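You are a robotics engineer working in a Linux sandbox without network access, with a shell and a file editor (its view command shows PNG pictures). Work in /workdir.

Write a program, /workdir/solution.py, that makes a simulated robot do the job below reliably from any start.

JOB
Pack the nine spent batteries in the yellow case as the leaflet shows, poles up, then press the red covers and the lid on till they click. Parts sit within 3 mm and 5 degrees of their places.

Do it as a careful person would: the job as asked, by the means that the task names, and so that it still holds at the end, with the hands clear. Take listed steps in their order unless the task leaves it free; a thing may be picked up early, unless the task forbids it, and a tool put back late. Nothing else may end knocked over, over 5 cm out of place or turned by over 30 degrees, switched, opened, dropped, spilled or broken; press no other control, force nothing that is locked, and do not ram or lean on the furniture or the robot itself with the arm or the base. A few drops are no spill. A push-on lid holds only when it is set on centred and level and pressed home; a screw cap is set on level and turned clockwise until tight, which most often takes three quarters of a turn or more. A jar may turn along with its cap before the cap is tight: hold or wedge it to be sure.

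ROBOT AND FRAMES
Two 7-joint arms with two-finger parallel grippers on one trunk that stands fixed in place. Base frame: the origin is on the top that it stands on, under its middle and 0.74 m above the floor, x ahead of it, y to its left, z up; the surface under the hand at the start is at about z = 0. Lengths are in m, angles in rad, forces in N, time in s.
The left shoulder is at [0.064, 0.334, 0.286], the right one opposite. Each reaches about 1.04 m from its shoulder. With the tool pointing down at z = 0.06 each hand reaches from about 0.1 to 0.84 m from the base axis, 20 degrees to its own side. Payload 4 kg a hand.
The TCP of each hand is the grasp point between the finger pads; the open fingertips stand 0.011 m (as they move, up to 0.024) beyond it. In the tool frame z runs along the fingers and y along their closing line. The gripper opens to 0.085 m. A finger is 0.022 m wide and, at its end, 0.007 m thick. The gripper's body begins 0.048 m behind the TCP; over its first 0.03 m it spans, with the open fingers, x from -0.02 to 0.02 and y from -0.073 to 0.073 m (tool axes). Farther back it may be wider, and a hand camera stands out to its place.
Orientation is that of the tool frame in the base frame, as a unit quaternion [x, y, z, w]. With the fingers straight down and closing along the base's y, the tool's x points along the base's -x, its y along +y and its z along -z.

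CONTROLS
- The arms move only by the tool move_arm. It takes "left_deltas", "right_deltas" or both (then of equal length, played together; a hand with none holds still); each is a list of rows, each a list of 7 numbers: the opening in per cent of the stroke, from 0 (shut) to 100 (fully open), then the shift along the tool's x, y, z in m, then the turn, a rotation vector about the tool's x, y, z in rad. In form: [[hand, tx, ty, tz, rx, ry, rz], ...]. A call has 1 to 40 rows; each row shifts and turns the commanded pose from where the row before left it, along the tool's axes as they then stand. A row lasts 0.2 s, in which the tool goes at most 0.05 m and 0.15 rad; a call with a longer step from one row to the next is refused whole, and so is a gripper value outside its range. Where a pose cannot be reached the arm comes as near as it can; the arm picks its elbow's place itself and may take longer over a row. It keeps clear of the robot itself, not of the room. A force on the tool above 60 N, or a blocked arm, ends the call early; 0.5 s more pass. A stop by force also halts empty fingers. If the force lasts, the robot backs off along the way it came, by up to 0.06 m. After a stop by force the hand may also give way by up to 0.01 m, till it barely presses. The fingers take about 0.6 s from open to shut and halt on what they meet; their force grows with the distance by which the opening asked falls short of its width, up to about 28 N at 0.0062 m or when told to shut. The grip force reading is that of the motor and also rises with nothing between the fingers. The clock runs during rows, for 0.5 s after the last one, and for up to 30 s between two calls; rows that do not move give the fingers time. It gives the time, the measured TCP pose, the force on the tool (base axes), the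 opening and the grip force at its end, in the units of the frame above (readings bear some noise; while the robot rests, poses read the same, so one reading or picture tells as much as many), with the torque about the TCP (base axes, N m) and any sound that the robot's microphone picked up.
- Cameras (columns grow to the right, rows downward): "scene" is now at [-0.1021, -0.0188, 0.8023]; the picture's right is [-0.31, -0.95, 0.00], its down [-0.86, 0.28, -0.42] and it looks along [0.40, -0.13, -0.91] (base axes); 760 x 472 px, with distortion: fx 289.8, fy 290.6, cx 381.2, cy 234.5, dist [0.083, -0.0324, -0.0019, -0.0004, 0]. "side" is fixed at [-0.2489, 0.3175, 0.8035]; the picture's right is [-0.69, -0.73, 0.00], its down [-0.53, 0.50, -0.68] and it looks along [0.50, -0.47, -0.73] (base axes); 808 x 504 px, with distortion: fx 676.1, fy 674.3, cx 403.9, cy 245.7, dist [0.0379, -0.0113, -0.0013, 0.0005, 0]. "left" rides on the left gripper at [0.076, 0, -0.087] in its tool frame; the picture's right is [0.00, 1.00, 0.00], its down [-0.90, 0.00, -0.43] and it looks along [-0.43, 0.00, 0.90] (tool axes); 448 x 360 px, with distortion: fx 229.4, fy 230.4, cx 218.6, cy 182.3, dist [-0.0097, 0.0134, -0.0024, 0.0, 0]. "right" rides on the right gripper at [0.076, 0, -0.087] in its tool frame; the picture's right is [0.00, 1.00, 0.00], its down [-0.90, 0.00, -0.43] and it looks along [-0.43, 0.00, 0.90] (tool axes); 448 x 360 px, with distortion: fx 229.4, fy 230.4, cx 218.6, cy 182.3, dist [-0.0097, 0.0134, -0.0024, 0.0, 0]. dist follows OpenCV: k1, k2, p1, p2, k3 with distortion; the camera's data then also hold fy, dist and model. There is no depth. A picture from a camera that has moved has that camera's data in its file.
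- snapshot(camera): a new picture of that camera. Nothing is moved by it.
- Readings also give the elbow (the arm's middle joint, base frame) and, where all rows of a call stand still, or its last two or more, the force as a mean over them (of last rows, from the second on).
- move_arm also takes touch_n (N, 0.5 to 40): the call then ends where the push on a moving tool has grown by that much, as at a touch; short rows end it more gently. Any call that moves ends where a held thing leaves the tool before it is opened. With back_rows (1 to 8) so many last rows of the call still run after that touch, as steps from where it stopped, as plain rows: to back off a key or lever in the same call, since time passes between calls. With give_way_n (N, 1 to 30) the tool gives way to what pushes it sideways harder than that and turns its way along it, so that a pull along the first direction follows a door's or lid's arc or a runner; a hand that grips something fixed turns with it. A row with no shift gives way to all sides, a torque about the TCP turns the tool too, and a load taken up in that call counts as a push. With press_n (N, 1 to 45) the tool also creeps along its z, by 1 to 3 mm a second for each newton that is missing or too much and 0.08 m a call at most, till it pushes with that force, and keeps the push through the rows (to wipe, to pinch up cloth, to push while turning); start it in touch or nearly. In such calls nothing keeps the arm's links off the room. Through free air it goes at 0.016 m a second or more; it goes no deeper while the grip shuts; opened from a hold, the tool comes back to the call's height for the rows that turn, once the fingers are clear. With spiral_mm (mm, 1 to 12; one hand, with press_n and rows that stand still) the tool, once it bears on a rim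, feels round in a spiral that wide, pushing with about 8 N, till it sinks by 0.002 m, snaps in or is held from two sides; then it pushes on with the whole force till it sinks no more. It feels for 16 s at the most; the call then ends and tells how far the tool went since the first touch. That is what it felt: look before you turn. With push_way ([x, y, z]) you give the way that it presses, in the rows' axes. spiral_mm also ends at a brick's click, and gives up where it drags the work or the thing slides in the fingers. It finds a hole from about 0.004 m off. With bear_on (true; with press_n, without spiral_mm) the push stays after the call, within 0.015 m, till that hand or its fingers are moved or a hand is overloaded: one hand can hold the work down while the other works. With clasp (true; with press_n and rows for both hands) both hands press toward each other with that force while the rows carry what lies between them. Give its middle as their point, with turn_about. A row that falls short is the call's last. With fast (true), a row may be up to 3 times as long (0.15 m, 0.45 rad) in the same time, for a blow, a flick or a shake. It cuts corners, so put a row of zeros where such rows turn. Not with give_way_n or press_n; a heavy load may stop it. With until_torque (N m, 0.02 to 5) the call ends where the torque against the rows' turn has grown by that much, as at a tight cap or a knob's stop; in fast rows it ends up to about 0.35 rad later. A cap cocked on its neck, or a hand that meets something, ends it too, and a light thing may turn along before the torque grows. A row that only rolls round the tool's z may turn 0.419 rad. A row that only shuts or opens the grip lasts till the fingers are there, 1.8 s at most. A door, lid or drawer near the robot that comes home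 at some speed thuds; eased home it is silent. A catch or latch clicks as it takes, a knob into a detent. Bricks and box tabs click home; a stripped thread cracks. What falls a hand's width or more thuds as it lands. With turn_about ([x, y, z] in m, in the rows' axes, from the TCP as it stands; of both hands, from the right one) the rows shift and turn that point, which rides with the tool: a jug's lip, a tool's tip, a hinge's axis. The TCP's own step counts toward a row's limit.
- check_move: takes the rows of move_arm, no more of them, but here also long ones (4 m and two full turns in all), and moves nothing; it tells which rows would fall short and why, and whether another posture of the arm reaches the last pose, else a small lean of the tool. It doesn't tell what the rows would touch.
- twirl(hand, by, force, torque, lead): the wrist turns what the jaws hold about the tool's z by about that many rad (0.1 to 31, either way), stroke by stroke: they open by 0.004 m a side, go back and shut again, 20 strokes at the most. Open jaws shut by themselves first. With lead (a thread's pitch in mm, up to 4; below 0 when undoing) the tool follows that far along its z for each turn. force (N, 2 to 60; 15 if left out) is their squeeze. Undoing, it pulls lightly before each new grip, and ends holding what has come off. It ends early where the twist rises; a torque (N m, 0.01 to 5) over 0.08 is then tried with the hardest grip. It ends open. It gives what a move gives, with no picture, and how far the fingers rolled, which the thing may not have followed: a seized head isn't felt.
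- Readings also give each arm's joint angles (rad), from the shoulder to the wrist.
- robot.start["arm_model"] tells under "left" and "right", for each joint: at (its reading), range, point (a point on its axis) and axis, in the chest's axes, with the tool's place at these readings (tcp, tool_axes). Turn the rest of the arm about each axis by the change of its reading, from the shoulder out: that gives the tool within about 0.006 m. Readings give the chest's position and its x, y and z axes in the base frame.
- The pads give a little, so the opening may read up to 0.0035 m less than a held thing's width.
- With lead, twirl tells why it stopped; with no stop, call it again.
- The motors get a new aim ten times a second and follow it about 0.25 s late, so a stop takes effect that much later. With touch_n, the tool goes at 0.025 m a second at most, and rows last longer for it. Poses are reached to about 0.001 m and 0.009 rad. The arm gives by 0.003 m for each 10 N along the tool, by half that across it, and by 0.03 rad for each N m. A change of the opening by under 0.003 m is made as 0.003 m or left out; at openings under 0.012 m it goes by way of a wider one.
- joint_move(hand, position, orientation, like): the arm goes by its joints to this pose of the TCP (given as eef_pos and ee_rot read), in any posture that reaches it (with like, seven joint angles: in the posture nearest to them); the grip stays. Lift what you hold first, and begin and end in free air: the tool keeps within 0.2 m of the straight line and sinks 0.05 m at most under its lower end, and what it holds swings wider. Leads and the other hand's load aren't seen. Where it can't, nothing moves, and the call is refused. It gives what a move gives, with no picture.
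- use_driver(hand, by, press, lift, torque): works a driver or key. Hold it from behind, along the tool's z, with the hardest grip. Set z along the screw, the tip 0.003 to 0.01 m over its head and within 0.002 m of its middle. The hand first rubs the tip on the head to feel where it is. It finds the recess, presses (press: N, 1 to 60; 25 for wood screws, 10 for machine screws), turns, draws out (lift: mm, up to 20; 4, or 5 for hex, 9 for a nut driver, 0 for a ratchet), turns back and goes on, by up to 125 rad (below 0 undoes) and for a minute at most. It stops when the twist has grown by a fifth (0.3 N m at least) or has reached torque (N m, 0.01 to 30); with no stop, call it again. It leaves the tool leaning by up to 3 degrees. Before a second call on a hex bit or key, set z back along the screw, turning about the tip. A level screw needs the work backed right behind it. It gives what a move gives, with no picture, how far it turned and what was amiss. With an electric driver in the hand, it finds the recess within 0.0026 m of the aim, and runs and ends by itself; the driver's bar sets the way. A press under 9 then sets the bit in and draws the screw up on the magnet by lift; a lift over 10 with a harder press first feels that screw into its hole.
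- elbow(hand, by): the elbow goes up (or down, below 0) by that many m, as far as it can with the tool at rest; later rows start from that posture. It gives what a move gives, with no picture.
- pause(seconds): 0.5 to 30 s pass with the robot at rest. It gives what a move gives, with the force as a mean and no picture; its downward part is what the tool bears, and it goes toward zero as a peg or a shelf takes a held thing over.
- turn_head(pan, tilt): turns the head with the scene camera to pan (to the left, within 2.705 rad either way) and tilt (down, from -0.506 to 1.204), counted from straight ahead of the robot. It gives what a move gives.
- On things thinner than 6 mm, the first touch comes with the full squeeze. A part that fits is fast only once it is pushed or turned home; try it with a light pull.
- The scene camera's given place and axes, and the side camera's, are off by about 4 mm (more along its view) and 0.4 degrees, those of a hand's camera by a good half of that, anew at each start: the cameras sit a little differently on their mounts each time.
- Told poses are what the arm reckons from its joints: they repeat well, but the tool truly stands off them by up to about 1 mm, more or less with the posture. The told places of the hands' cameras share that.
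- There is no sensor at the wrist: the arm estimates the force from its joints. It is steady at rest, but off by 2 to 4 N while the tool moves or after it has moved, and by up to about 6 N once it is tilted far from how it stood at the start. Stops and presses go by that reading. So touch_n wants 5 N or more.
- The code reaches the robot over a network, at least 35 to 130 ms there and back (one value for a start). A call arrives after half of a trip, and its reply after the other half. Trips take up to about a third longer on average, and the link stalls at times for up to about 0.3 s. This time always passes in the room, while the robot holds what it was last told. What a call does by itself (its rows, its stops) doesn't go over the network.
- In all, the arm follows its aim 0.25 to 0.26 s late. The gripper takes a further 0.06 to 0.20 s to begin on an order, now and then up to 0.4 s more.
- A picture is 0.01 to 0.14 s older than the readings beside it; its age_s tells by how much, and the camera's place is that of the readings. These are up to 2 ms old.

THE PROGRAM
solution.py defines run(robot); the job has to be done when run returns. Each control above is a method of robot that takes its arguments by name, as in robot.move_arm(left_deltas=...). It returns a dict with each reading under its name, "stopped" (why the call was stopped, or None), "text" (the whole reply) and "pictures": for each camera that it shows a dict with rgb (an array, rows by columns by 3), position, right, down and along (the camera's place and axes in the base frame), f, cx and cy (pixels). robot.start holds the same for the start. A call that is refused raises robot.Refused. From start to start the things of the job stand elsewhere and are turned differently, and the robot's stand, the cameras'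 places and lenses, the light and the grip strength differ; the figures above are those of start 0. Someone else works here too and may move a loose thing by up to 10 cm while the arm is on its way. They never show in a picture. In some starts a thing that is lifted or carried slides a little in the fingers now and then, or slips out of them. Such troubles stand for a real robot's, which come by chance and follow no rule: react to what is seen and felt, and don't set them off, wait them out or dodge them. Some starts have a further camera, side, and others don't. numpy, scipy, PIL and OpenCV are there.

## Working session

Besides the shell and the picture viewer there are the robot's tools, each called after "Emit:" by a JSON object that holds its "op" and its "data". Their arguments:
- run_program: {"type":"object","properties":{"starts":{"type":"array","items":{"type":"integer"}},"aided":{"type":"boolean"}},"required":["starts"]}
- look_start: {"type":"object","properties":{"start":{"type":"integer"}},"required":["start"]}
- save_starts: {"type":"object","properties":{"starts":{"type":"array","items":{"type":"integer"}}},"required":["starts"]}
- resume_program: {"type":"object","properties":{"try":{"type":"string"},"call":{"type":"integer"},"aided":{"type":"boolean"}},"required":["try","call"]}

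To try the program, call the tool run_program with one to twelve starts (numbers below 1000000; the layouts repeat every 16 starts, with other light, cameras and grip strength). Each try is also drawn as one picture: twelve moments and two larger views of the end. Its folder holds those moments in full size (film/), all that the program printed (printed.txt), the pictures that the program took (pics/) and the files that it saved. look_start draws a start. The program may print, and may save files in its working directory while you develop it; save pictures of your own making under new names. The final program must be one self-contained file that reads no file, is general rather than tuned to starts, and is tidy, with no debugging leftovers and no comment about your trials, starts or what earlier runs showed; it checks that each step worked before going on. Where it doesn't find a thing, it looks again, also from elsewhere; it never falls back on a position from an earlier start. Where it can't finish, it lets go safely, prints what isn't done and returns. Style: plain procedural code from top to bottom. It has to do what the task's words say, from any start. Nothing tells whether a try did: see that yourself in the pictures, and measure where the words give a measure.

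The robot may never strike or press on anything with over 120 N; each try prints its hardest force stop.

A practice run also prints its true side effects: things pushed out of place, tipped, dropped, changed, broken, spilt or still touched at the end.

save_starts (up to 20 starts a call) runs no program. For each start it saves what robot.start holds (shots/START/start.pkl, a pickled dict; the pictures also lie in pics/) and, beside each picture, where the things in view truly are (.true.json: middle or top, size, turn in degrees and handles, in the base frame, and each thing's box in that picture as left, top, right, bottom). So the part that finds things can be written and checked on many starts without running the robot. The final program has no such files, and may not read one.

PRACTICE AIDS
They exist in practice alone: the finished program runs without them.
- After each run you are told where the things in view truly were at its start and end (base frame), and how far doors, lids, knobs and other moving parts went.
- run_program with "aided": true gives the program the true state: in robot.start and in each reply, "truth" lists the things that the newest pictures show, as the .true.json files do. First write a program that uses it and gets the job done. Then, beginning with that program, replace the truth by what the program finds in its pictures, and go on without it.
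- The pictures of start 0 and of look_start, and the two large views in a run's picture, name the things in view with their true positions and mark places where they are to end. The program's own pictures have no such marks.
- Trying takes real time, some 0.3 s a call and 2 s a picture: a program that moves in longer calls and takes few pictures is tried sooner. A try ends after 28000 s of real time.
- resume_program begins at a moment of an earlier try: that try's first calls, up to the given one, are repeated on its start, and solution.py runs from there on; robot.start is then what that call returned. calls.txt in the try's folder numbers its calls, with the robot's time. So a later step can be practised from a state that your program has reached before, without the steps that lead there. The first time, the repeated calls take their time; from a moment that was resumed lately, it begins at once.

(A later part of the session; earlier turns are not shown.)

```bash
cd /workdir && cat src/sight.py
```

```text
# ---------------------------------------------------------------- pictures

def ramp(values, low, high):
    return np.clip((values - low) / (high - low), 0, 1)


def blurred(image, sigma):
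    return cv2.GaussianBlur(image, (0, 0), sigma)


def colour_maps(rgb):
    """How much each pixel looks like each colour, judged against the wood of the table."""
    soft = blurred(rgb, 0.7) + 6
    r, b, light = np.log(soft[..., 0] / soft[..., 1]), np.log(soft[..., 2] / soft[..., 1]), soft.mean(2)
    brown = (r > 0.1) & (r < 0.5) & (b < -0.17) & (b > -0.6)
    if brown.mean() > 0.02:
        r, b = r - np.median(r[brown]) + 0.27, b - np.median(b[brown]) - 0.34
    wood = ramp(np.hypot(r - 0.27, b + 0.34), 0.25, 0.15)
    level = np.median(light[brown]) if brown.any() else np.median(light)
    sums = blurred(cv2.resize(np.dstack([wood * light, wood]), None, fx=0.125, fy=0.125, interpolation=cv2.INTER_AREA), 3)
    shade = light / cv2.resize((sums[..., 0] + 0.01 * level) / (sums[..., 1] + 0.01), light.shape[::-1])
    grey = ramp(np.hypot(r, b - 0.03), 0.32, 0.18)
    silver = grey * ramp(shade, 0.6, 0.9)
    disc, square = cv2.getStructuringElement(cv2.MORPH_ELLIPSE, (19, 19)), np.ones((61, 61), np.uint8)
    red, glow = ramp(r, 0.5, 0.75) * ramp(b, -0.55, -0.35), np.maximum(soft[..., 0] - soft[..., 1], 1)
    sunken = ramp(cv2.morphologyEx(glow, cv2.MORPH_CLOSE, square) / glow, 1.15, 1.4)
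    return {'wood': wood, 'red': red, 'hollow': red * sunken,
            'yellow': ramp(b, -0.55, -0.75) * ramp(r, -0.1, 0.05) * ramp(r, 0.6, 0.45),
            'blue': ramp(b - 0.5 * r, 0.15, 0.3), 'green': ramp(-r - 0.3 * b, 0.12, 0.3) * ramp(b, -0.1, -0.3),
            'silver': silver, 'metal': silver, 'slate': grey * ramp(shade, 1.1, 0.8), 'dull': np.maximum(grey, ramp(shade, 0.95, 0.7)),
            'spot': grey * ramp(light / cv2.morphologyEx(light, cv2.MORPH_OPEN, disc), 1.25, 1.7),
            'hole': ramp(cv2.morphologyEx(light, cv2.MORPH_CLOSE, square) / light, 1.2, 1.6)}


def make_view(camera, picture):
    """A picture freed from the lens's distortion, with its colours and the camera's told pose."""
    lens = np.array([[picture['f'], 0, picture['cx']], [0, picture.get('fy', picture['f']), picture['cy']], [0, 0, 1]], float)
    size = picture['rgb'].shape[1::-1]
    u, v = cv2.initUndistortRectifyMap(lens, np.array(picture.get('dist', np.zeros(5)), float), None, lens, size, cv2.CV_32FC1)
    rgb = cv2.remap(picture['rgb'], u, v, cv2.INTER_CUBIC, borderMode=cv2.BORDER_REPLICATE).astype(np.float32)
    axes = Rotation.from_matrix(np.stack([picture['right'], picture['down'], picture['along']], 1)).as_matrix()
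    view = SimpleNamespace(camera=camera, lens=lens, rgb=rgb, colour=colour_maps(rgb), told=(np.array(picture['position'], float), axes),
                           framed=(u > 1) & (v > 1) & (u < size[0] - 2) & (v < size[1] - 2))
    set_mount(view)
    return view


def set_mount(view):
    """Corrects the told pose of the camera by what is known of its mount."""
    place, axes = view.told
    error = S.mount[view.camera]
    view.place = place + (axes @ error[:3] if view.camera in HANDS else error[:3])
    view.axes = axes @ Rotation.from_rotvec(error[3:]).as_matrix()


def project(view, points):
    local = (points - view.place) @ view.axes
    return local[..., :2] / np.maximum(local[..., 2:], 0.001) * np.diag(view.lens)[:2] + view.lens[:2, 2]


def at_height(view, pixels, height):
    """Where the rays through pixels meet a level plane."""
    flat = (np.asarray(pixels) - view.lens[:2, 2]) / np.diag(view.lens)[:2]
    rays = flat @ view.axes[:, :2].T + view.axes[:, 2]
    return view.place + rays * (height - view.place[2]) / np.minimum(rays[..., 2:], -0.001)


def sample(image, pixels):
    """The image's values at rows of pixels; zero outside it."""
    grid = np.clip(pixels, -9, 9999).astype(np.float32).reshape(-1, pixels.shape[-2], 2)
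    return cv2.remap(image.astype(np.float32, copy=False), grid, None, cv2.INTER_LINEAR).reshape(pixels.shape[:-1] + image.shape[2:])


def paint(mask, view, points):
    """Marks the outline of those points that lie before the camera."""
    ahead = points[(points - view.place) @ view.axes[:, 2] > (0.015 if view.camera in HANDS else 0.1)]
    if len(ahead) > 2:
        cv2.fillConvexPoly(mask, cv2.convexHull(np.round(project(view, ahead)).astype(np.int32)), 1)


def paint_solids(mask, view, solids):
    round_about = np.c_[circle(1, corners=12), np.zeros(12)]
    lattice = np.array(list(product((-1, 1), np.linspace(-1, 1, 5), np.linspace(-1, 1, 5))))
    for solid in solids:
        points = (lattice[:, None] * solid[3:6] + solid[6] * round_about).reshape(-1, 3)
        paint(mask, view, points @ solid[7:].reshape(3, 3).T + solid[:3])
    return mask


def hide_robot(view):
    """Notes where the robot and the leaflets stand in the picture."""
    mask = paint_solids((~view.framed).astype(np.uint8), view, [solid for solid in trunk_solids() if solid[2] < 0.7] + S.leaflets)
    for hand in HANDS:
        balls = hand_balls(S.now[hand + '_width'])
        centres, radii = robot_balls(hand, joints(hand), balls)
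        place, axes = tool_pose(hand)
        centres[0, -len(balls):] = place + balls[:, :3] @ axes.T
        for centre, radius in zip(centres[0], radii):
            if np.linalg.norm(centre - view.place) > radius + 0.01:
                side = unit(np.cross(centre - view.place, [0.01, 0.6, 0.8]))
                paint(mask, view, centre + circle(radius, corners=12) @ [side, np.cross(side, unit(centre - view.place))])
    view.hidden = cv2.dilate(mask, np.ones((7, 7), np.uint8))


# ---------------------------------------------------------------- what the things look like

def circle(radius, x=0.0, y=0.0, corners=24):
    angles = np.arange(corners) * 2 * np.pi / corners
    return np.c_[x + radius * np.cos(angles), y + radius * np.sin(angles)]


def rectangle(half_x, half_y, x=0.0, y=0.0):
    return np.array([(1, 1), (-1, 1), (-1, -1), (1, -1)]) * [half_x, half_y] + [x, y]


def level_face(outline, z, colour):
    return np.c_[outline, np.full(len(outline), z)], colour


def drum(outline, levels, bands, bottom, top):
    """The faces of an upright body: corners and colour of each. A band's colours take turns round it."""
    rings = [level_face(outline, z, None)[0] for z in levels]
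    return [(rings[0][::-1], bottom), (rings[-1], top)] + [
        (np.array([low[i - 1], low[i], high[i], high[i - 1]]), colours[i % len(colours)])
        for low, high, colours in zip(rings, rings[1:], bands) for i in range(len(outline))]


def faces_of(kind):
    x, y, z = HALF[kind]
    if kind in CELLS:
        return drum(circle(x), [-z, 0.53 * z, z - 0.0015], [[SEED_COLOURS[kind][0]], ['silver']], 'metal', 'metal')
    if kind == 'block':
        return (drum(rectangle(x, y), [-z, -0.012, z - 0.003], [['dull', 'yellow'], ['dull']], 'slate', 'slate')
                + [level_face(circle(0.0035, side * 0.0064, 0, 8), z - 0.0005, 'spot') for side in (-1, 1)])
    if kind == 'cover':
        return drum(rectangle(x, y), [-z, z], [['red']], 'red', 'red')
    if kind == 'lid':
        return drum(rectangle(0.035, 0.008), [z - 0.02, z], [['yellow']], 'yellow', 'yellow')
    top = MOUTH['block'] - z
    return ([level_face(rectangle(0.1135, 0.0535), top, 'slate')] + drum(rectangle(x, y), [-z, 0], [['yellow']], None, None)[2:]
            + [level_face(circle(HALF[cell][0] + 0.001, *place), top, 'hole') for cell in CELLS for place in PLACES[cell]]
            + [level_face(rectangle(0.0138, 0.0093, *place), top, 'hole') for place in PLACES['block']])


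def make_model(kind):
    """Points along the edges of a thing's faces and points on them, in its own frame, with their colours."""
    faces = [(corners, colour, np.cross(corners, np.roll(corners, -1, 0)).sum(0) / 2) for corners, colour in faces_of(kind)]
    across = {(*end, *start): face for face in faces for start, end in zip(face[0], np.roll(face[0], -1, 0))}
    spacing = 0.005 if kind == 'case' else 0.002
    weights = np.array([np.linalg.norm(area) * {'spot': 6, 'hole': 2}.get(colour, 1) for _, colour, area in faces])
    rng, edges, patches = np.random.default_rng(0), [], []
    for (corners, colour, area), count in zip(faces, np.ceil(140 * weights / weights.sum()).astype(int)):
        for start, end in zip(corners, np.roll(corners, -1, 0)):
            neighbour = across.get((*start, *end))
            beyond = neighbour[2] if neighbour and neighbour[1] == colour else -area
            steps = int(np.ceil(np.linalg.norm(end - start) / spacing))
            if kind != 'case' or colour != 'yellow':
                edges += [(start + (i + 0.5) / steps * (end - start), (end - start) / steps, unit(area), beyond, colour) for i in range(steps)]
        for along, out in zip((np.arange(count) + rng.random()) / count * len(corners), rng.uniform(0.1, 0.8, count) ** 0.5):
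            rim = corners[int(along) - 1] + along % 1 * (corners[int(along)] - corners[int(along) - 1])
            patches.append((corners.mean(0) + out * (rim - corners.mean(0)), unit(area), colour))
    return SimpleNamespace(edges=[np.array(column) for column in zip(*edges)], patches=[np.array(column) for column in zip(*patches)])


def colour_at(view, colours, pixels):
    """How well the picture shows each row's colour at that row's pixels."""
    shown = np.zeros(pixels.shape[:-1], np.float32)
    for colour in set(colours):
        shown[colours == colour] = sample(view.colour[colour], pixels[colours == colour])
    return shown


def colour_match(views, kind, places, axes):
    """For each pose, how well the pictures' colours fit a thing there, and how much of it is in sight.

    With a tipped part, a colour that ought to show and does not counts against the whole.
    """
    points, normals, colours = S.models[kind].patches
    fitting = seen = facing = 0
    for view in views:
        eyes = np.einsum('mi,mij->mj', view.place - places, axes)
        weights = np.maximum(unit(eyes[None] - points[:, None]) @ normals[:, :, None], 0)[..., 0]
        pixels = project(view, (points @ axes.transpose(0, 2, 1) + places[:, None]).transpose(1, 0, 2))
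        shown = weights * sample(1 - view.hidden, pixels)
        fitting, seen, facing = fitting + shown * colour_at(view, colours, pixels), seen + shown, facing + weights.sum(0)
    groups = np.array([colours == colour for colour in set(colours) - {'metal', 'spot', 'slate', 'hole'}], float)
    grace = 0.015 * seen.sum(0) + 1e-6
    weakest = np.where(axes[:, 2, 2] > 0.97, 1, ((groups @ fitting + grace) / (groups @ seen + grace)).min(0))
    overall = fitting.sum(0) / (seen.sum(0) + (0.01 if kind == 'case' else 0.05) * facing)
    return overall * ramp(weakest, -0.25, 0.6), seen.sum(0) / facing


# ---------------------------------------------------------------- fitting edges

def twists(pivot, shifts, turns):
    """Rows of shift and turn about the base frame's origin, for shifts along and turns about the given axes."""
    return np.array([(*shift, 0, 0, 0) for shift in shifts] + [(*np.cross(pivot, turn), *turn) for turn in turns])


def twist_thing(thing, twist):
    thing.place = thing.place + twist[:3] + np.cross(twist[3:], thing.place)
    thing.axes = Rotation.from_rotvec(twist[3:]).as_matrix() @ thing.axes


def edge_profiles(view, thing, freedoms, reach):
    """For each edge point in sight: how much of an edge lies at each half pixel across it, and how each freedom moves it."""
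    points, tangents, normals, beyond, colours = S.models[thing.kind].edges
    eyes = unit((view.place - thing.place) @ thing.axes - points)
    points, tangents = points @ thing.axes.T + thing.place, tangents @ thing.axes.T
    pixels = project(view, points)
    along = project(view, points + tangents) - pixels
    used = ((eyes * normals).sum(1) > 0) & ((eyes * beyond).sum(1) <= 0) & (sample(1 - view.hidden, pixels) > 0.9)
    if used.sum() < 8:
        return np.zeros((0, 4 * reach + 1)), np.zeros((0, len(freedoms))), np.zeros(0)
    points, pixels, along, colours = points[used], pixels[used], along[used], colours[used]
    outward = unit(along)[:, ::-1] * [-1, 1]
    grid = pixels[:, None] + np.arange(-2 * reach - 3, 2 * reach + 4)[:, None] / 2 * outward[:, None]
    rgb = sum(sample(view.rgb, grid + side * unit(along)[:, None]) for side in (-0.8, 0, 0.8)) / 3
    step = rgb[:, 4:-2] + rgb[:, 5:-1] - rgb[:, 2:-4] - rgb[:, 1:-5]
    contrast = np.linalg.norm(step - 0.5 * step.mean(2, keepdims=True), axis=2) / (rgb.mean((1, 2))[:, None] + 20)
    shown = colour_at(view, colours, grid)
    gate = cv2.blur(shown[:, :-6] * (1 - 0.7 * shown[:, 6:]), (3, 1))
    moved = points + 1e-5 * (freedoms[:, None, :3] + np.cross(freedoms[:, None, 3:], points))
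    slopes = ((project(view, moved) - pixels) * outward).sum(2).T * 1e5
    return np.minimum(1.5 * gate, 1) * contrast / (contrast + 0.12), slopes, np.minimum(np.linalg.norm(along, axis=1), 3) / 3


def best_step(profiles, slopes, weights, spread):
    """The step within about spread that lays the model's edges best on the picture's, and the mean edge found then."""
    middle, rows = profiles.shape[1] // 2, np.arange(len(profiles))
    padded = np.pad(profiles, ((0, 0), (1, 1)))

    def found(steps):
        return padded[rows, np.clip(np.round(2 * steps @ slopes.T).astype(int) + middle + 1, 0, 2 * middle + 2)] @ weights

    rng = np.random.default_rng(0)
    best = np.zeros((1, len(spread)))
    for scale in (1, 0.7, 0.5, 0.3, 0.2, 0.1):
        tries = np.vstack([best, best[rng.integers(len(best), size=300)] + scale * spread * rng.normal(size=(300, len(spread)))])
        best = tries[np.argsort(0.3 * ((tries / spread) ** 2).sum(1) - found(tries))[:8]]
    step, offsets = best[0], np.arange(-middle, middle + 1) / 2
    for _ in range(6):
        near = profiles ** 6 * np.exp(-0.5 * (offsets - (slopes @ step)[:, None]) ** 2 / 1.2 ** 2) + 1e-12
        peak = near @ offsets / near.sum(1)
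        trust = weights * near.max(1) ** (1 / 3) / (1 + ((peak - slopes @ step) / 0.6) ** 2) / 0.7 ** 2
        step = np.linalg.solve(slopes.T * trust @ slopes + np.diag(spread ** -2.0), slopes.T @ (trust * peak))
    return step, found(step[None])[0] / (weights.sum() + 2)


def fit(views, thing, freedoms, spread):
    """Moves a thing within its freedoms till its edges lie on the pictures'; tells how well they do."""
    match = 0.0
    for reach in (6, 3):
        profiles, slopes, weights = map(np.concatenate, zip(*[edge_profiles(view, thing, freedoms, reach) for view in views]))
        if not len(profiles):
            return 0.0
        step, match = best_step(profiles, slopes, weights, np.array(spread))
        twist_thing(thing, step @ freedoms)
    return match


def on_table(thing):
    """The freedoms of a thing that rests on a level top."""
    return twists(thing.place, np.eye(3)[:2], np.eye(3)[2:])


def calibrate(views):
    """Fits the case and the mounts of the hands' cameras to all the views at once."""
    spread = np.array([0.008, 0.008, 0.03] + ([0.003] * 3 + [0.005] * 3) * 2)
    for reach in (10, 5, 3, 3):
        measured = []
        for view in views:
            freedoms = np.zeros((15, 6))
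            freedoms[:3] = on_table(S.case)
            freedoms[3 + 6 * HANDS.index(view.camera):][:6] = -twists(view.place, view.axes.T, view.axes.T)
            measured.append(edge_profiles(view, S.case, freedoms, reach))
        step, match = best_step(*map(np.concatenate, zip(*measured)), spread)
        twist_thing(S.case, step[:3] @ on_table(S.case))
        for hand, change in zip(HANDS, step[3:].reshape(2, 6)):
            S.mount[hand] = S.mount[hand] + change
        for view in views:
            set_mount(view)
    return match
```

```bash
cd /workdir && cat src/find.py
```

```text
# ---------------------------------------------------------------- finding things

def rests(kind):
    """The ways in which a thing can rest flat on a level top, upright first."""
    tips = [np.eye(3), turn_y(np.pi), turn_y(np.pi / 2), turn_y(np.pi / 2) @ turn_z(np.pi / 2)]
    return tips[:1 if kind in ('case', 'lid') else 3 if kind in CELLS else 4]


def slants(kind):
    """Ways in which a part can lean against something."""
    return [turn_y(tilt) @ turn_z(spin) for tilt in np.radians([20, 45, 70, 110, 135, 160]) for spin in (0, np.pi / 2)[:1 if kind in CELLS else 2]]


def blobs(view, kind):
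    """The middle pixels of the patches that have a thing's colour and about its size."""
    found = []
    for colour in SEED_COLOURS[kind]:
        mask = ((view.colour[colour] > 0.5) & (view.hidden == 0)).astype(np.uint8)
        _, _, stats, middles = cv2.connectedComponentsWithStats(cv2.morphologyEx(mask, cv2.MORPH_OPEN, np.ones((2, 2), np.uint8)))
        places = at_height(view, middles[1:], MARK_HEIGHT[kind])
        distance = np.linalg.norm(places - view.place, axis=1)
        area = stats[1:, 4] * (distance / view.lens[0, 0]) ** 2
        least, most = (0.004, 0.06) if kind == 'case' else (0.00002 if colour == 'spot' else 0.00006, 0.005)
        fitting = (area > least) & (area < most) & (stats[1:, 4] > 8)
        if kind != 'case':
            fitting &= (distance < SIGHT) & in_work_zone(places)
        found += list(middles[1:][fitting][np.argsort(-area[fitting])])
    return found


def judge(views, thing, spread=(0.003, 0.003, 0.08)):
    """Fits a thing to the pictures and notes how well its edges and its colours agree with them.

    spread tells how far it may shift along x and y and turn about z; then, if given, shift along z and turn about x and y.
    """
    freedoms = np.vstack([on_table(thing), twists(thing.place, np.eye(3)[2:], np.eye(3)[:2])])
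    count = 2 if thing.kind in CELLS and abs(thing.axes[2, 2]) > 0.99 and len(spread) == 3 else len(spread)
    edges = fit(views, thing, freedoms[:count], spread[:count])
    colours, sight = colour_match(views, thing.kind, thing.place[None], thing.axes[None])
    thing.match, thing.sight = edges * colours[0], sight[0]
    thing.distance = min(np.linalg.norm(thing.place - view.place) for view in views)
    return thing.match


def best_poses(views, kind, place, rest, step, yaws):
    """For each yaw, the free place of a small grid where a thing's colours fit best, and how well; best first."""
    tries = np.array(list(product(yaws, step * np.arange(-2, 3), step * np.arange(-2, 3))))
    places = place + np.c_[tries[:, 1:], np.zeros(len(tries))]
    axes = Rotation.from_rotvec(tries[:, :1] * [0, 0, 1]).as_matrix() @ rest
    colours, sight = colour_match(views, kind, places, axes)
    taken = [solid for thing in S.things if kind != 'case' and thing.examined and not thing.doubted for solid in solids_of(thing)]
    scores = (colours * (sight + 1) / 2 * (tool_slack(places, axes, part_balls(kind), taken) > -0.004)).reshape(len(yaws), 25)
    return [(places[25 * i + scores[i].argmax()], yaws[i], scores[i].max()) for i in np.argsort(-scores.max(1))]


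def locate(views, kind, near, rest, floor=0.0):
    """The thing that best explains the pictures near a place, resting in the given way."""
    step = 0.02 if kind == 'case' else 0.007
    place = np.r_[near[:2], floor + half_height(kind, rest)]
    standing = abs(rest[2, 2]) > 0.99
    yaws = np.arange(1 if standing and kind in CELLS else 12 if standing and kind != 'case' else 24) * np.pi / 12
    found = [make_thing(kind, place, rest)]
    for start, yaw, score in best_poses(views, kind, place, rest, step, yaws)[:4]:
        if score > 0.25:
            start, yaw, _ = best_poses(views, kind, start, rest, 0.35 * step, yaw + np.array([0, -0.09, 0.09])[:len(yaws)])[0]
            found.append(make_thing(kind, start, turn_z(yaw) @ rest))
            judge(views, found[-1], (0.004, 0.004, 0.04) if kind == 'case' else (0.003, 0.003, 0.08))
    return best_of(found)


def explain(view, kind, pixel, rest):
    """The thing that best explains a patch, resting on the table in the given way."""
    return locate([view], kind, at_height(view, pixel, MARK_HEIGHT[kind] if rest[2, 2] > 0.5 else half_height(kind, rest)), rest)


def best_of(things):
    return max(things, key=lambda thing: thing.match)


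def blocked(eye, points, solid):
    """Whether a solid stands between the eye and each point."""
    return gaps(points[:, None] + np.linspace(0.15, 1, 24)[:, None] ** 2 * (eye - points[:, None]), solid).min(1) < 0.002


def screened(view, things):
    """The same picture with these things hidden too."""
    hidden = paint_solids(view.hidden.copy(), view, [widened(solid, 0.002) for thing in things for solid in solids_of(thing)])
    return SimpleNamespace(**{**vars(view), 'hidden': hidden})


def screened_before(view, thing):
    """The same picture with all that stands before a thing hidden."""
    points = S.models[thing.kind].edges[0][::5] @ thing.axes.T + thing.place
    return screened(view, [front for front in S.things if front is not thing
                           and any(blocked(view.place, points, solid).any() for solid in solids_of(front))])


def forget(thing):
    S.things = [known for known in S.things if known is not thing]


def loose(kind):
    return [thing for thing in S.things if thing.kind == kind and thing.home is None]


def neighbours(thing):
    """The small loose parts of other kinds that stand close to a thing, nearest first."""
    others = [part for kind in PLACES if kind not in (thing.kind, 'lid') for part in loose(kind) if not part.doubted]
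    apart = np.array([gaps(part.place, solids_of(thing)[0]) for part in others])
    return [others[i] for i in np.argsort(apart) if apart[i] < 0.08]


def missing(kind):
    """How many parts of a kind are not accounted for."""
    return len(PLACES[kind]) - sum(thing.kind == kind and not thing.doubted for thing in S.things + S.held)


def track(view, thing):
    """Looks for a known loose part where it was last seen."""
    clear, trial = screened_before(view, thing), make_thing(thing.kind, thing.place, thing.axes)
    distance = np.linalg.norm(thing.place - view.place)
    if distance > SIGHT or colour_match([clear], thing.kind, thing.place[None], thing.axes[None])[1][0] < 0.75:
        return
    points = S.models[thing.kind].patches[0] @ thing.axes.T + thing.place
    if judge([clear], trial) > (KNOWN_MATCH if is_upright(thing) else FAINT_MATCH):
        if thing.examined:
            thing.view, thing.doubted = view, False
        if distance < max(thing.distance, 0.25):
            thing.place, thing.axes, thing.match, thing.distance = trial.place, trial.axes, trial.match, distance
    elif sample(view.colour['wood'], project(view, points)).mean() > 0.8:
        forget(thing)
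    elif distance < max(thing.distance, 0.3):
        thing.doubted = True


def discover(view, kind):
    """Adds the parts of a kind that explain patches for which no known thing stands.

    Once something has fallen, parts may lie in any way, and faint likenesses are kept to be examined.
    """
    rest_of_view = screened(view, [thing for thing in S.things if not thing.doubted])
    for pixel in blobs(rest_of_view, kind)[:12]:
        if rest_of_view.hidden[int(pixel[1]), int(pixel[0])]:
            continue
        thing = best_of([explain(rest_of_view, kind, pixel, rest) for rest in rests(kind)[:4 if S.upset else 1]])
        thing.view, thing.examined, thing.doubted = view, not S.upset, thing.match < NEW_MATCH or thing.sight < 0.85
        near = [known for known in S.things if known.doubted and np.linalg.norm(known.place - thing.place) < 0.03]
        if thing.doubted and (not S.upset or thing.match < FAINT_MATCH or thing.sight < 0.7
                              or any(known.kind == kind for known in near)):
            continue
        if thing.match < 0.45 and any(known.kind == kind and np.linalg.norm(known.place - thing.place) < 0.02 for known in S.dismissed):
            continue
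        if not thing.doubted:
            for known in near:
                forget(known)
        S.things.append(thing)
        rest_of_view = screened(rest_of_view, [thing])


def notice(view):
    """Brings the list of things and the map of what is still to be searched up to date with a picture."""
    for thing in [thing for kind in PLACES for thing in loose(kind)]:
        track(view, thing)
    for kind in ('lid', *CELLS, 'cover', 'block'):
        if missing(kind) > 0:
            discover(view, kind)
        if missing(kind) <= 0 and all(thing.examined or thing.doubted for thing in loose(kind)):
            S.things = [thing for thing in S.things if thing.kind != kind or not thing.doubted]
    explained = screened(view, S.things).hidden
    low, high = project(view, S.points + 0.005 * UP), project(view, S.points + 0.045 * UP)
    seen = (sample(cv2.erode(1 - explained, np.ones((7, 7), np.uint8)), low) > 0.9) & (np.linalg.norm(S.points - view.place, axis=1) < SIGHT - 0.05)
    S.bare[seen] = ((sample(view.colour['wood'], low) > 0.5) & (sample(view.colour['wood'] + explained, high) > 0.5))[seen]
    S.times_seen += seen & (sample(cv2.erode(1 - view.hidden, np.ones((51, 51), np.uint8)), low) > 0.9)
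    for thing in S.things:
        S.bare |= gaps(S.points, solids_of(thing)[0]) < 0.012


def shows_top(view, thing):
    """Whether a picture shows the top of a packed part where it ought to be."""
    if view is None:
        return False
    points, normals, colours = S.models[thing.kind].patches
    top = (normals[:, 2] > 0.9) & (colours != 'slate')
    points = points[top] @ thing.axes.T + thing.place
    pixels = project(view, points)[:, None]
    covered = np.any([blocked(view.place, points + 0.002 * UP, solid) for front in S.things if front is not thing for solid in solids_of(front)], 0)
    seen = sample(1 - view.hidden, pixels) * ~covered[:, None]
    return seen.mean() > 0.3 and (seen * colour_at(view, colours[top], pixels)).sum() > 0.3 * seen.sum()


def hollowness(views, cover, side):
    """How hollow the pictures show a cover's upper (1) or lower (-1) face; below zero where it is closed."""
    points = np.array(list(product(np.linspace(-0.6, 0.6, 7), np.linspace(-0.55, 0.55, 5), [side]))) * HALF['cover'] @ cover.axes.T + cover.place
    total = 0.0
    for view in views:
        pixels, facing = project(view, points), side * unit(view.place - cover.place) @ cover.axes[:, 2]
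        total += max(0, facing - 0.2) * (sample(1 - view.hidden, pixels) * (sample(view.colour['hollow'], pixels) - 0.04)).mean()
    return total


def find_case(views, others):
    """The case as the best of these pictures shows it, or None."""
    found = [explain(view, 'case', pixel, np.eye(3)) for view in [screened(view, others) for view in views] for pixel in blobs(view, 'case')]
    found = [case for case in found if case.match > KNOWN_MATCH and case.sight > 0.4]
    return max(found, key=lambda case: case.match * case.sight, default=None)


# ---------------------------------------------------------------- the room

def table_grid():
    x, y = np.meshgrid(np.arange(-0.13, 0.95, 0.005), np.arange(-1.1, 0.8, 0.005), indexing='ij')
    return np.dstack([x, y, np.zeros_like(x)])


def wood_map(views, grid):
    """Where the pictures show the bare top of the table."""
    seen = np.array([sample(view.framed, project(view, grid)) for view in views])
    wood = np.array([sample(view.colour['wood'], project(view, grid)) for view in views])
    return ((seen * wood).sum(0) > 0.5 * seen.sum(0) + 0.1).astype(np.uint8)


def least_band(values, share=0.4):
    """The middle of the lowest band of values that is at least this share as dense as the densest."""
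    near = np.abs(values - values[:, None]) < 0.008
    counts = near.sum(1)
    return np.median(values[near[np.where(counts >= share * counts.max(), values, np.inf).argmin()]])


def measure_room(views):
    """Finds the wall at the right, the wall at the back and the leaflets from where the table's wood ends."""
    grid = table_grid()
    _, labels, stats, _ = cv2.connectedComponentsWithStats(wood_map(views, grid), connectivity=4)
    wood = (labels > 0) & (stats[labels, 4] > 300)
    if wood.sum() < 2000:
        raise Unfinished('the table is not in sight')
    xs, ys = grid[:, 0, 0], grid[0, :, 1]
    S.side_wall = least_band(ys[wood.argmax(1)][wood.any(1)]) - 0.0025
    depth = np.where(wood.any(0), xs[::-1][wood[::-1].argmax(0)] + 0.0025, xs[0])
    foot = least_band(depth[wood.any(0)], 1.0)
    S.back_wall = max(np.percentile(depth, 98), foot + 0.2)
    ends = np.flatnonzero(np.diff(np.r_[0, (depth < foot + 0.015) & (ys > S.side_wall + 0.02), 0])).reshape(-1, 2) - [0, 1]
    slope = turn_y(-LEAFLET_SLOPE)
    S.leaflets = [prism([foot, (right + left) / 2, 0] + slope @ [0.164, 0, -0.1], [0.164, (left - right) / 2, 0.1], 0, slope)
                  for right, left in ys[ends] if left - right > 0.15]
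    S.room = [prism([0, S.side_wall - 1.015, 1], [3, 1, 2]), prism([S.back_wall + 1, 0, 1], [1, 3, 2])] + S.leaflets


def in_work_zone(points):
    """Whether points lie on the part of the table round the case that belongs to this job."""
    offset = points - S.middle
    return ((np.abs(offset[:, :2]) < WORK_ZONE).all(1) & (points[:, 0] > S.front_edge) & (points[:, 1] > S.side_wall)
            & np.all([gaps(points * [1, 1, 0], solid) > 0 for solid in S.room + trunk_solids()], 0))


def map_table(views):
    """Lays a grid of points over the work zone and notes which of them the head sees bare."""
    grid = table_grid()
    wood = wood_map(views, grid)
    S.front_edge = least_band(grid[:, 0, 0][wood.argmax(0)][wood.any(0)])
    points = grid[::2, ::2].reshape(-1, 3)
    inside = in_work_zone(points) & (points[:, 0] > S.front_edge + 0.025) & (points[:, 1] > S.side_wall + 0.012)
    inside &= np.all([gaps(points, solid) > 0.015 for solid in S.room + trunk_solids()], 0)
    S.points, S.times_seen = points[inside], np.zeros(inside.sum(), int)
    S.bare = cv2.erode(wood, np.ones((2, 2), np.uint8))[::2, ::2].ravel()[inside] > 0
```

```bash
cd /workdir && cat src/look.py spy.py slips.py rep.sh t15.py
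```

```text
# ---------------------------------------------------------------- looking about

def take_view(camera):
    view = make_view(camera, S.robot.snapshot(camera=camera)['pictures'][camera])
    hide_robot(view)
    return view


def head_views():
    views = []
    for pan in (-0.9, -0.3, 0.3):
        S.now = S.robot.turn_head(pan=pan, tilt=1.15)
        views.append(take_view('scene'))
    return views


def look(hand):
    """Takes a picture with a hand's camera and notes what it shows."""
    view = take_view(hand)
    for thing in S.held:
        place, axes = tool_pose(hand)
        thing.axes = axes @ S.grip.axes.T
        thing.place = place - thing.axes @ S.grip.place
        view = screened(view, [thing])
    notice(view)
    return view


def viewpoints(hand, aim, leans):
    """Clear postures in which a hand's camera sees a point from above, with a cost that grows where it has looked before."""
    eye_place, eye_axes = S.eye[hand]
    settings = list(product(np.arange(12) * np.pi / 6, leans, (0.24, 0.32)))
    axes = np.array([tool_axes(yaw, lean) for yaw, lean, _ in settings])
    sights = axes @ (eye_axes @ unit(np.array([0, -0.15, 1.0])))
    eyes = aim - np.array(settings)[:, 2:] * sights
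    solids = [solid for solid in obstacles()[1:] + trunk_solids() if gaps(aim, solid) > 0.003]
    costs = np.array([6.0 * any(blocked(eye, aim[None], solid)[0] for solid in solids) for eye in eyes]) + 4 * np.array(settings)[:, 2]
    for seen_by, earlier_aim, earlier_sight in S.looks:
        if np.linalg.norm(earlier_aim - aim) < 0.04:
            costs += (3 if seen_by == hand else 1.5) * np.exp(-(np.linalg.norm(sights - earlier_sight, axis=1) / 0.4) ** 2)
    q, index = postures(hand, eyes - axes @ eye_place, axes)
    if not len(q):
        return []
    clear = (limit_room(hand, q) > 0.1) & (arm_slack(hand, q, carried_by(hand), obstacles() + [headroom()]) > 0.015)
    clear &= forward(hand, q)[0][:, 5:, 0].min(1) > 0.08
    return [SimpleNamespace(hand=hand, q=posture, sight=sights[k],
                            cost=costs[k] + posture_cost(posture) + 0.3 * np.abs(posture - joints(hand)).max() + 1.5 * (hand != S.working))
            for posture, k in zip(q[clear], index[clear])]


def go_to_view(aim, hands=HANDS, leans=STEEP):
    """Takes a hand to a fresh view of a point and gives that hand, or None."""
    for _ in range(3):
        options = [option for hand in ([S.working] if S.held else hands) for option in viewpoints(hand, aim, leans)]
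        if not options:
            return None
        best = min(options, key=lambda option: option.cost)
        S.looks.append((best.hand, aim, best.sight))
        if work_with(best.hand) and travel(best.hand, best.q):
            play(best.hand, np.zeros((1, 6)))
            return best.hand
    return None


def look_at(aim, leans=OBLIQUE):
    hand = go_to_view(aim, HANDS, leans)
    return look(hand) if hand else None


def park(hand):
    """Takes an arm up and out of the way."""
    if np.abs(joints(hand) - PARKED).max() > 0.3 and not travel(hand, PARKED):
        return False
    S.resting[hand] = joints(hand)
    return True


def work_with(hand):
    if not park(other(hand)):
        return False
    S.working = hand
    return True


def overview():
    """Takes the arms out of the way and pictures the whole table with the head."""
    if not all([park(hand) for hand in HANDS]):
        raise Unfinished('an arm cannot be taken out of the way')
    S.overview = head_views()


def study_room():
    """Finds the walls, the leaflets and the case, and measures how the cameras sit."""
    measure_room(head_views())
    S.room = S.room[:1] + [prism([1.6, 0, 1], [1, 3, 2]), prism([0, 0, 0], [3, 3, 0.28])]
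    for hand in HANDS:
        shift(hand, UP * max(0, 0.4 - tool_pose(hand)[0][2]))
        S.resting[hand] = joints(hand)
    for _ in range(3):
        overview()
        S.case = find_case(S.overview, [])
        if S.case:
            break
    else:
        raise Unfinished('the case is not in sight')
    measure_room(S.overview)
    S.middle, S.things = S.case.place, [S.case]
    views = [take_view(hand) for hand in HANDS for _ in range(4) if go_to_view(S.case.place + 0.016 * UP, [hand])]
    if not views or calibrate(views) < KNOWN_MATCH:
        S.case = find_case(views, [])
        if S.case is None or calibrate(views) < KNOWN_MATCH:
            raise Unfinished('the case cannot be measured')
        S.things = [S.case]
    elif np.linalg.norm(S.case.place - S.middle) < 0.02:
        S.mount['scene'][:3] = S.case.place - S.middle
    for view in S.overview:
        set_mount(view)
    measure_room(S.overview)
    map_table(S.overview)
    for view in views:
        notice(view)


def search(kinds):
    """Looks at what the head could not tell apart or could not see, till the parts of these kinds are accounted for."""
    for _ in range(16):
        left = np.flatnonzero(~S.bare & (S.times_seen < 3))
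        if not len(left) or all(missing(kind) <= 0 for kind in kinds):
            return
        points = S.points[left]
        shown = np.any([sample(1 - cv2.dilate(screened(view, S.things).hidden, np.ones((7, 7), np.uint8)), project(view, points)) > 0.5
                        for view in S.overview], 0)
        point = points[np.argmin(np.linalg.norm(points - S.middle, axis=1) - 0.3 * shown + 0.15 * S.times_seen[left])]
        apart = np.linalg.norm(points - point, axis=1)
        S.times_seen[left[apart < 0.04]] += 1
        look_at((point + points[apart < 0.1].mean(0)) / 2 + 0.02 * UP)


def search_afresh(kind):
    overview()
    map_table(S.overview)
    search([kind])


def find_dropped(kind, place):
    """Looks below where a part was lost, for it and for what it may have knocked, then farther off."""
    S.upset, S.dismissed = True, []
    for _ in range(3):
        look_at(place * [1, 1, 0] + 0.02 * UP)
    settle_doubts(kind)
    if missing(kind) > 0:
        search_afresh(kind)


def examine(thing):
    """Looks at a part from several sides to learn whether it is there and how it lies."""
    views = [take_view(hand) for _ in range(3) for hand in [go_to_view(thing.place, HANDS, OBLIQUE)] if hand]
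    if not views:
        thing.examined = True
        return
    forget(thing)
    clear = [screened_before(view, thing) for view in views]
    found = best_of([locate(clear, thing.kind, thing.place, rest) for rest in rests(thing.kind)])
    if found.match < 0.4 and thing.kind != 'lid':
        leaning = sorted([locate(clear, thing.kind, thing.place, slant) for slant in slants(thing.kind)], key=lambda pose: -pose.match)[:3]
        for pose in leaning * 2:
            judge(clear, pose, (0.003, 0.003, 0.1, 0.003, 0.15, 0.15))
        found = best_of([found] + [pose for pose in leaning if pose.match > 1.25 * found.match])
    if thing.kind == 'cover' and hollowness(clear, found, 1) > hollowness(clear, found, -1):
        found.axes = found.axes @ turn_y(np.pi)
    if found.match > NEW_MATCH - 0.04 and found.sight > 0.4:
        found.failures = thing.failures + thing.doubted
        S.things = [known for known in S.things if known.home is not None or np.linalg.norm(known.place - found.place) > 0.012] + [found]
        S.upset = S.upset or not is_upright(found)
    else:
        S.dismissed += [thing] * (not thing.examined)
        for view in views:
            notice(view)


def settle_doubts(kind):
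    """Examines the parts whose way of lying is not certain, and those of a kind that were not seen well."""
    for _ in range(10):
        unsure = [thing for thing in S.things if (thing.kind == kind and missing(kind) > 0 if thing.doubted else not thing.examined)]
        if not unsure:
            return
        examine(best_of(unsure))


def parts_to_take(kind):
    """The loose parts of a kind, surest first; where none is known, they are looked for."""
    for attempt in range(4):
        if attempt:
            S.upset = S.upset or attempt > 1
            search_afresh(kind)
        settle_doubts(kind)
        parts = [thing for thing in loose(kind) if not thing.doubted]
        if parts:
            return sorted(parts, key=lambda thing: thing.failures - thing.match)
    raise Unfinished(f'no further {kind} can be found')


def place_case(case):
    """Takes the case to stand at a new pose, with all that is packed in it."""
    turn = case.axes @ S.case.axes.T
    for thing in S.things:
        if thing.home is not None:
            thing.place, thing.axes = case.place + turn @ (thing.place - S.case.place), turn @ thing.axes
    S.case.place, S.case.axes = case.place, case.axes


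def check_case(view):
    """Follows the case in a picture; tells whether it was seen where it is taken to be."""
    case = make_thing('case', S.case.place, S.case.axes)
    if judge([screened(view, [thing for thing in S.things if thing is not S.case])], case, (0.002, 0.002, 0.015)) < NEW_MATCH:
        return False
    if case.sight < 0.12:
        return np.linalg.norm(case.place - S.case.place) < 0.004
    if np.linalg.norm(case.place - S.case.place) < 0.002:
        case.place = (case.place + S.case.place) / 2
        case.axes = Rotation.from_matrix([case.axes, S.case.axes]).mean().as_matrix()
    place_case(case)
    return True


def find_case_again():
    """Looks for the case from several sides; tells whether it is known where it stands."""
    for _ in range(4):
        view = look_at(S.case.place + 0.016 * UP, STEEP)
        if view and check_case(view):
            return True
        case = find_case([view], [thing for kind in PLACES for thing in loose(kind)]) if view else None
        if case:
            case.axes = case.axes @ turn_z(np.pi * (case.axes[:, 0] @ S.case.axes[:, 0] < 0))
            place_case(case)
    return False
import pickle,time,traceback,copy,builtins
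np.set_printoptions(precision=3,suppress=True,linewidth=200)
NAMES={'large round battery':'large cell','medium round battery':'medium cell','block battery':'block','pole cover':'cover','battery case lid':'lid','battery case':'case'}
LOG=[];OUT=open('out.txt','w');DEPTH=[0];TRUTH=[[]]
def log(*a): OUT.write(' '.join(map(str,a)).replace("the force on the tool changed by as much as was asked; the commanded pose now lies on the row's line, as far along as the tool got",'touch')+'\n'); OUT.flush()
class Spy:
    def __init__(s,r): s.r=r; s.start=r.start; s.Refused=r.Refused; s.n=0
    def __getattr__(s,name):
        def call(**k):
            s.n+=1
            try: r=getattr(s.r,name)(**k)
            except s.r.Refused as e: log('REFUSED',name,e); raise
            if name=='snapshot':
                T=r.get('truth',[]); T=T['things'] if isinstance(T,dict) else T; TRUTH[0]=T; cam=k['camera']
                LOG.append((cam,'/'.join(f.name for f in traceback.extract_stack() if f.name in WRAP or f.name=='examine'),r['pictures'][cam],{a:v for a,v in S.now.items() if a not in('pictures','truth','arm_model')},T,
                   dict(things=[slim(t) for t in S.things],held=[slim(t) for t in S.held],mount=copy.deepcopy(S.mount),room=S.room,leaflets=S.leaflets,middle=S.middle,side_wall=getattr(S,'side_wall',0),upset=S.upset,grip=getattr(S,'grip',None),call=s.n)))
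            elif name!='turn_head':
                h=k.get('hand') or ('left' if 'left_deltas' in k else 'right')
                if r['stopped'] or r.get('heard') or 'spiral_mm' in k: log(' '*DEPTH[0],'  #',s.n,name,'SPIRAL' if 'spiral_mm' in k else '',h[0],np.array(r[h+'_eef_pos'])*1e3,'F',r[h+'_force'],'w',r[h+'_width'],r['stopped'] or '',r.get('heard') or '')
            return r
        return call
def slim(t):
    t=copy.copy(t); t.view=None; return t
def brief(a):
    if isinstance(a,SimpleNamespace):
        if hasattr(a,'kind'): return f'{a.kind}{a.place*1e3//1}up{a.axes[2,2]:.0f}'
        if hasattr(a,'take'): return f'plan({a.hand} lean {np.degrees(np.arccos(-a.take.axes[2,2].clip(-1,1))):.0f} cost {a.cost:.1f})'
        return 'ns'
    if isinstance(a,list): return f'[{len(a)}]'
    return '' if callable(a) or (isinstance(a,np.ndarray) and a.size>3) or isinstance(a,dict) else str(a)
def err(t):
    c=[x for x in TRUTH[0] if NAMES.get(x['name'])==t.kind]
    if not c: return 'notruth'
    x=min(c,key=lambda x:np.linalg.norm(x['centre']-t.place)); d=(x['centre']-t.place)*1e3
    return f"err{d.round(1)} tilt{x['tilt']}"+('' if t.kind in CELLS else f" yaw{(x['yaw']-np.degrees(np.arctan2(t.axes[1,0],t.axes[0,0]))+90)%180-90:.0f}")
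WRAP='study_room search overview parts_to_take look_at find_case_again pack take close_in set_down put_back relay sink press_home insert finish calibrate find_dropped search_afresh leave_packed'.split()
def wrap(name):
    f=globals()[name]
    def g(*a,**k):
        log(' '*DEPTH[0]+name,*map(brief,a),'#',S.robot.n,'cpu',round(time.process_time())); DEPTH[0]+=1
        try: r=f(*a,**k)
        finally: DEPTH[0]-=1
        if r is False or name=='calibrate' or (r is None and name in('take','look_at')): log(' '*DEPTH[0]+name,'->',r)
        return r
    globals()[name]=g
for n in WRAP: wrap(n)
_look,_notice,_travel,_check,_run=look,notice,travel,check_case,run
def notice(view):
    before=[(t,t.doubted,t.place) for t in S.things]; _notice(view); p=' '*DEPTH[0]+f'  pic{len(LOG)-1}'
    for t in S.things:
        b=[x for x in before if x[0] is t]
        if not b: log(p,'NEW',brief(t),f'm{t.match:.2f} d{t.distance:.2f}','?'*bool(t.doubted),err(t))
        elif t.doubted and not b[0][1]: log(p,'DOUBT',brief(t),err(t))
        elif np.linalg.norm(t.place-b[0][2])>.003: log(p,'SHIFT',brief(t),(t.place-b[0][2])*1e3,err(t))
    for t,_,_ in before:
        if not any(t is x for x in S.things): log(p,'GONE',brief(t),err(t))
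    for t in S.held:
        if TRUTH[0]: log(p,'held',err(t),'case',err(S.case))
_examine,_top=examine,shows_top
def examine(t):
    before=list(S.things); _examine(t); new=[x for x in S.things if not any(x is b for b in before)]
    log(' '*DEPTH[0],f'examine pic{len(LOG)-1}',brief(t),f'm{t.match:.2f}','->',*([f'{brief(x)} m{x.match:.2f} {err(x)}' for x in new] or ['REJECTED',err(t)]))
def shows_top(view,t):
    r=_top(view,t)
    if not r: log(' '*DEPTH[0],f'NOTOP pic{len(LOG)-1}',brief(t),err(t))
    return r
def travel(hand,goal):
    r=_travel(hand,goal)
    if not r: log(' '*DEPTH[0],'NO TRAVEL',hand,joints(hand),goal)
    return r
def check_case(view):
    p=S.case.place; r=_check(view)
    if not r or np.linalg.norm(p-S.case.place)>.0015: log(' '*DEPTH[0],'CASE',r,(S.case.place-p)*1e3)
    return r
def run(robot):
    spy=Spy(robot)
    try: _run(spy)
    except Exception: log(traceback.format_exc()); print(traceback.format_exc()[-120:])
    finally:
        log('END calls',spy.n,'time',S.now['time_s'],'cpu',round(time.process_time()))
        pickle.dump((LOG,{k:v for k,v in robot.start.items() if k!='pictures'}),open('log.pkl','wb'))
_take2,_still2=take,still_held
HOOK=SimpleNamespace(armed=False,count=0,rng=None,most=3)
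def take(thing,plans):
    HOOK.rng=HOOK.rng or np.random.default_rng(int(S.robot.start['pictures']['scene']['f']*1000))
    HOOK.armed=HOOK.count<HOOK.most and HOOK.rng.random()<.22
    r=_take2(thing,plans); HOOK.armed=False
    return r
def still_held(h):
    if HOOK.armed and holding(h):
        HOOK.armed=False; HOOK.count+=1; p,a=tool_pose(h); big=.1 if S.held[0].kind=='lid' else .6
        tilts=[t for t in HOOK.rng.uniform(0.3,1.0,6)*big*np.array([-1,1,-1,1,-1,1]) if arm_slack(h,inverse(h,joints(h),p,a@turn_y(t),12)[0],carried_by(h),obstacles())[0]>.01]+[0]
        log('DROP',S.held[0].kind,round(tilts[0],2),p)
        move(h,p,a@turn_y(tilts[0])); set_opening(h,S.grip.width+.02); play(h,np.zeros((3,6))); move(h,p,a); set_opening(h,0.0)
    return _still2(h)
#!/bin/bash
# short report of the newest batch (or given prefix)
n=${1:-$(ls runs | tail -1 | cut -c1-3)}
for d in runs/${n}_*; do echo "== $d $(tail -1 $d/out.txt) spirals $(grep -c SPIRAL $d/out.txt) looks $(grep -c ' look_at \[' $d/out.txt) $(cat $d/printed.txt | head -3 | cut -c1-200)"
grep -E "NOTOP|examine|DROP|NO TRAVEL|CASE|False|None|relay|put_back|press_home|left the tool|Error|above|blocked|REFUSED" $d/out.txt | sed "s/  */ /g; s/^ //; s/\.\([] ]\)/\1/g" | grep -v "take -> None" | cut -c1-130 | head -${2:-12}; done
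# offline planning on a logged state: run pic kind
exec(open('dev.py').read())
def state(run,pic):
    LOG,st=openlog(run); sc=[e for e in LOG if e[0]=='scene']; vs=[]
    getview(LOG[pic]); keep={k:getattr(S,k) for k in('things','held','mount','room','leaflets','middle','side_wall')}
    for e in sc[3:6]: v=getview(e); S.__dict__.update(keep); set_mount(v); vs.append(v)
    getview(LOG[pic]); map_table(vs); S.bare[:]=True; S.working='right'
    if S.now is None or 'left_joint angles' not in S.now: S.now=st
    return LOG
if __name__=='__main__':
  LOG=state(sys.argv[1],int(sys.argv[2])); print(S.side_wall,[ (l[:6]) for l in S.leaflets])
  for t in S.things:
    if t.home is None: print(t.kind,t.place,round(np.degrees(np.arctan2(t.axes[1,0],t.axes[0,0]))),t.doubted)
```

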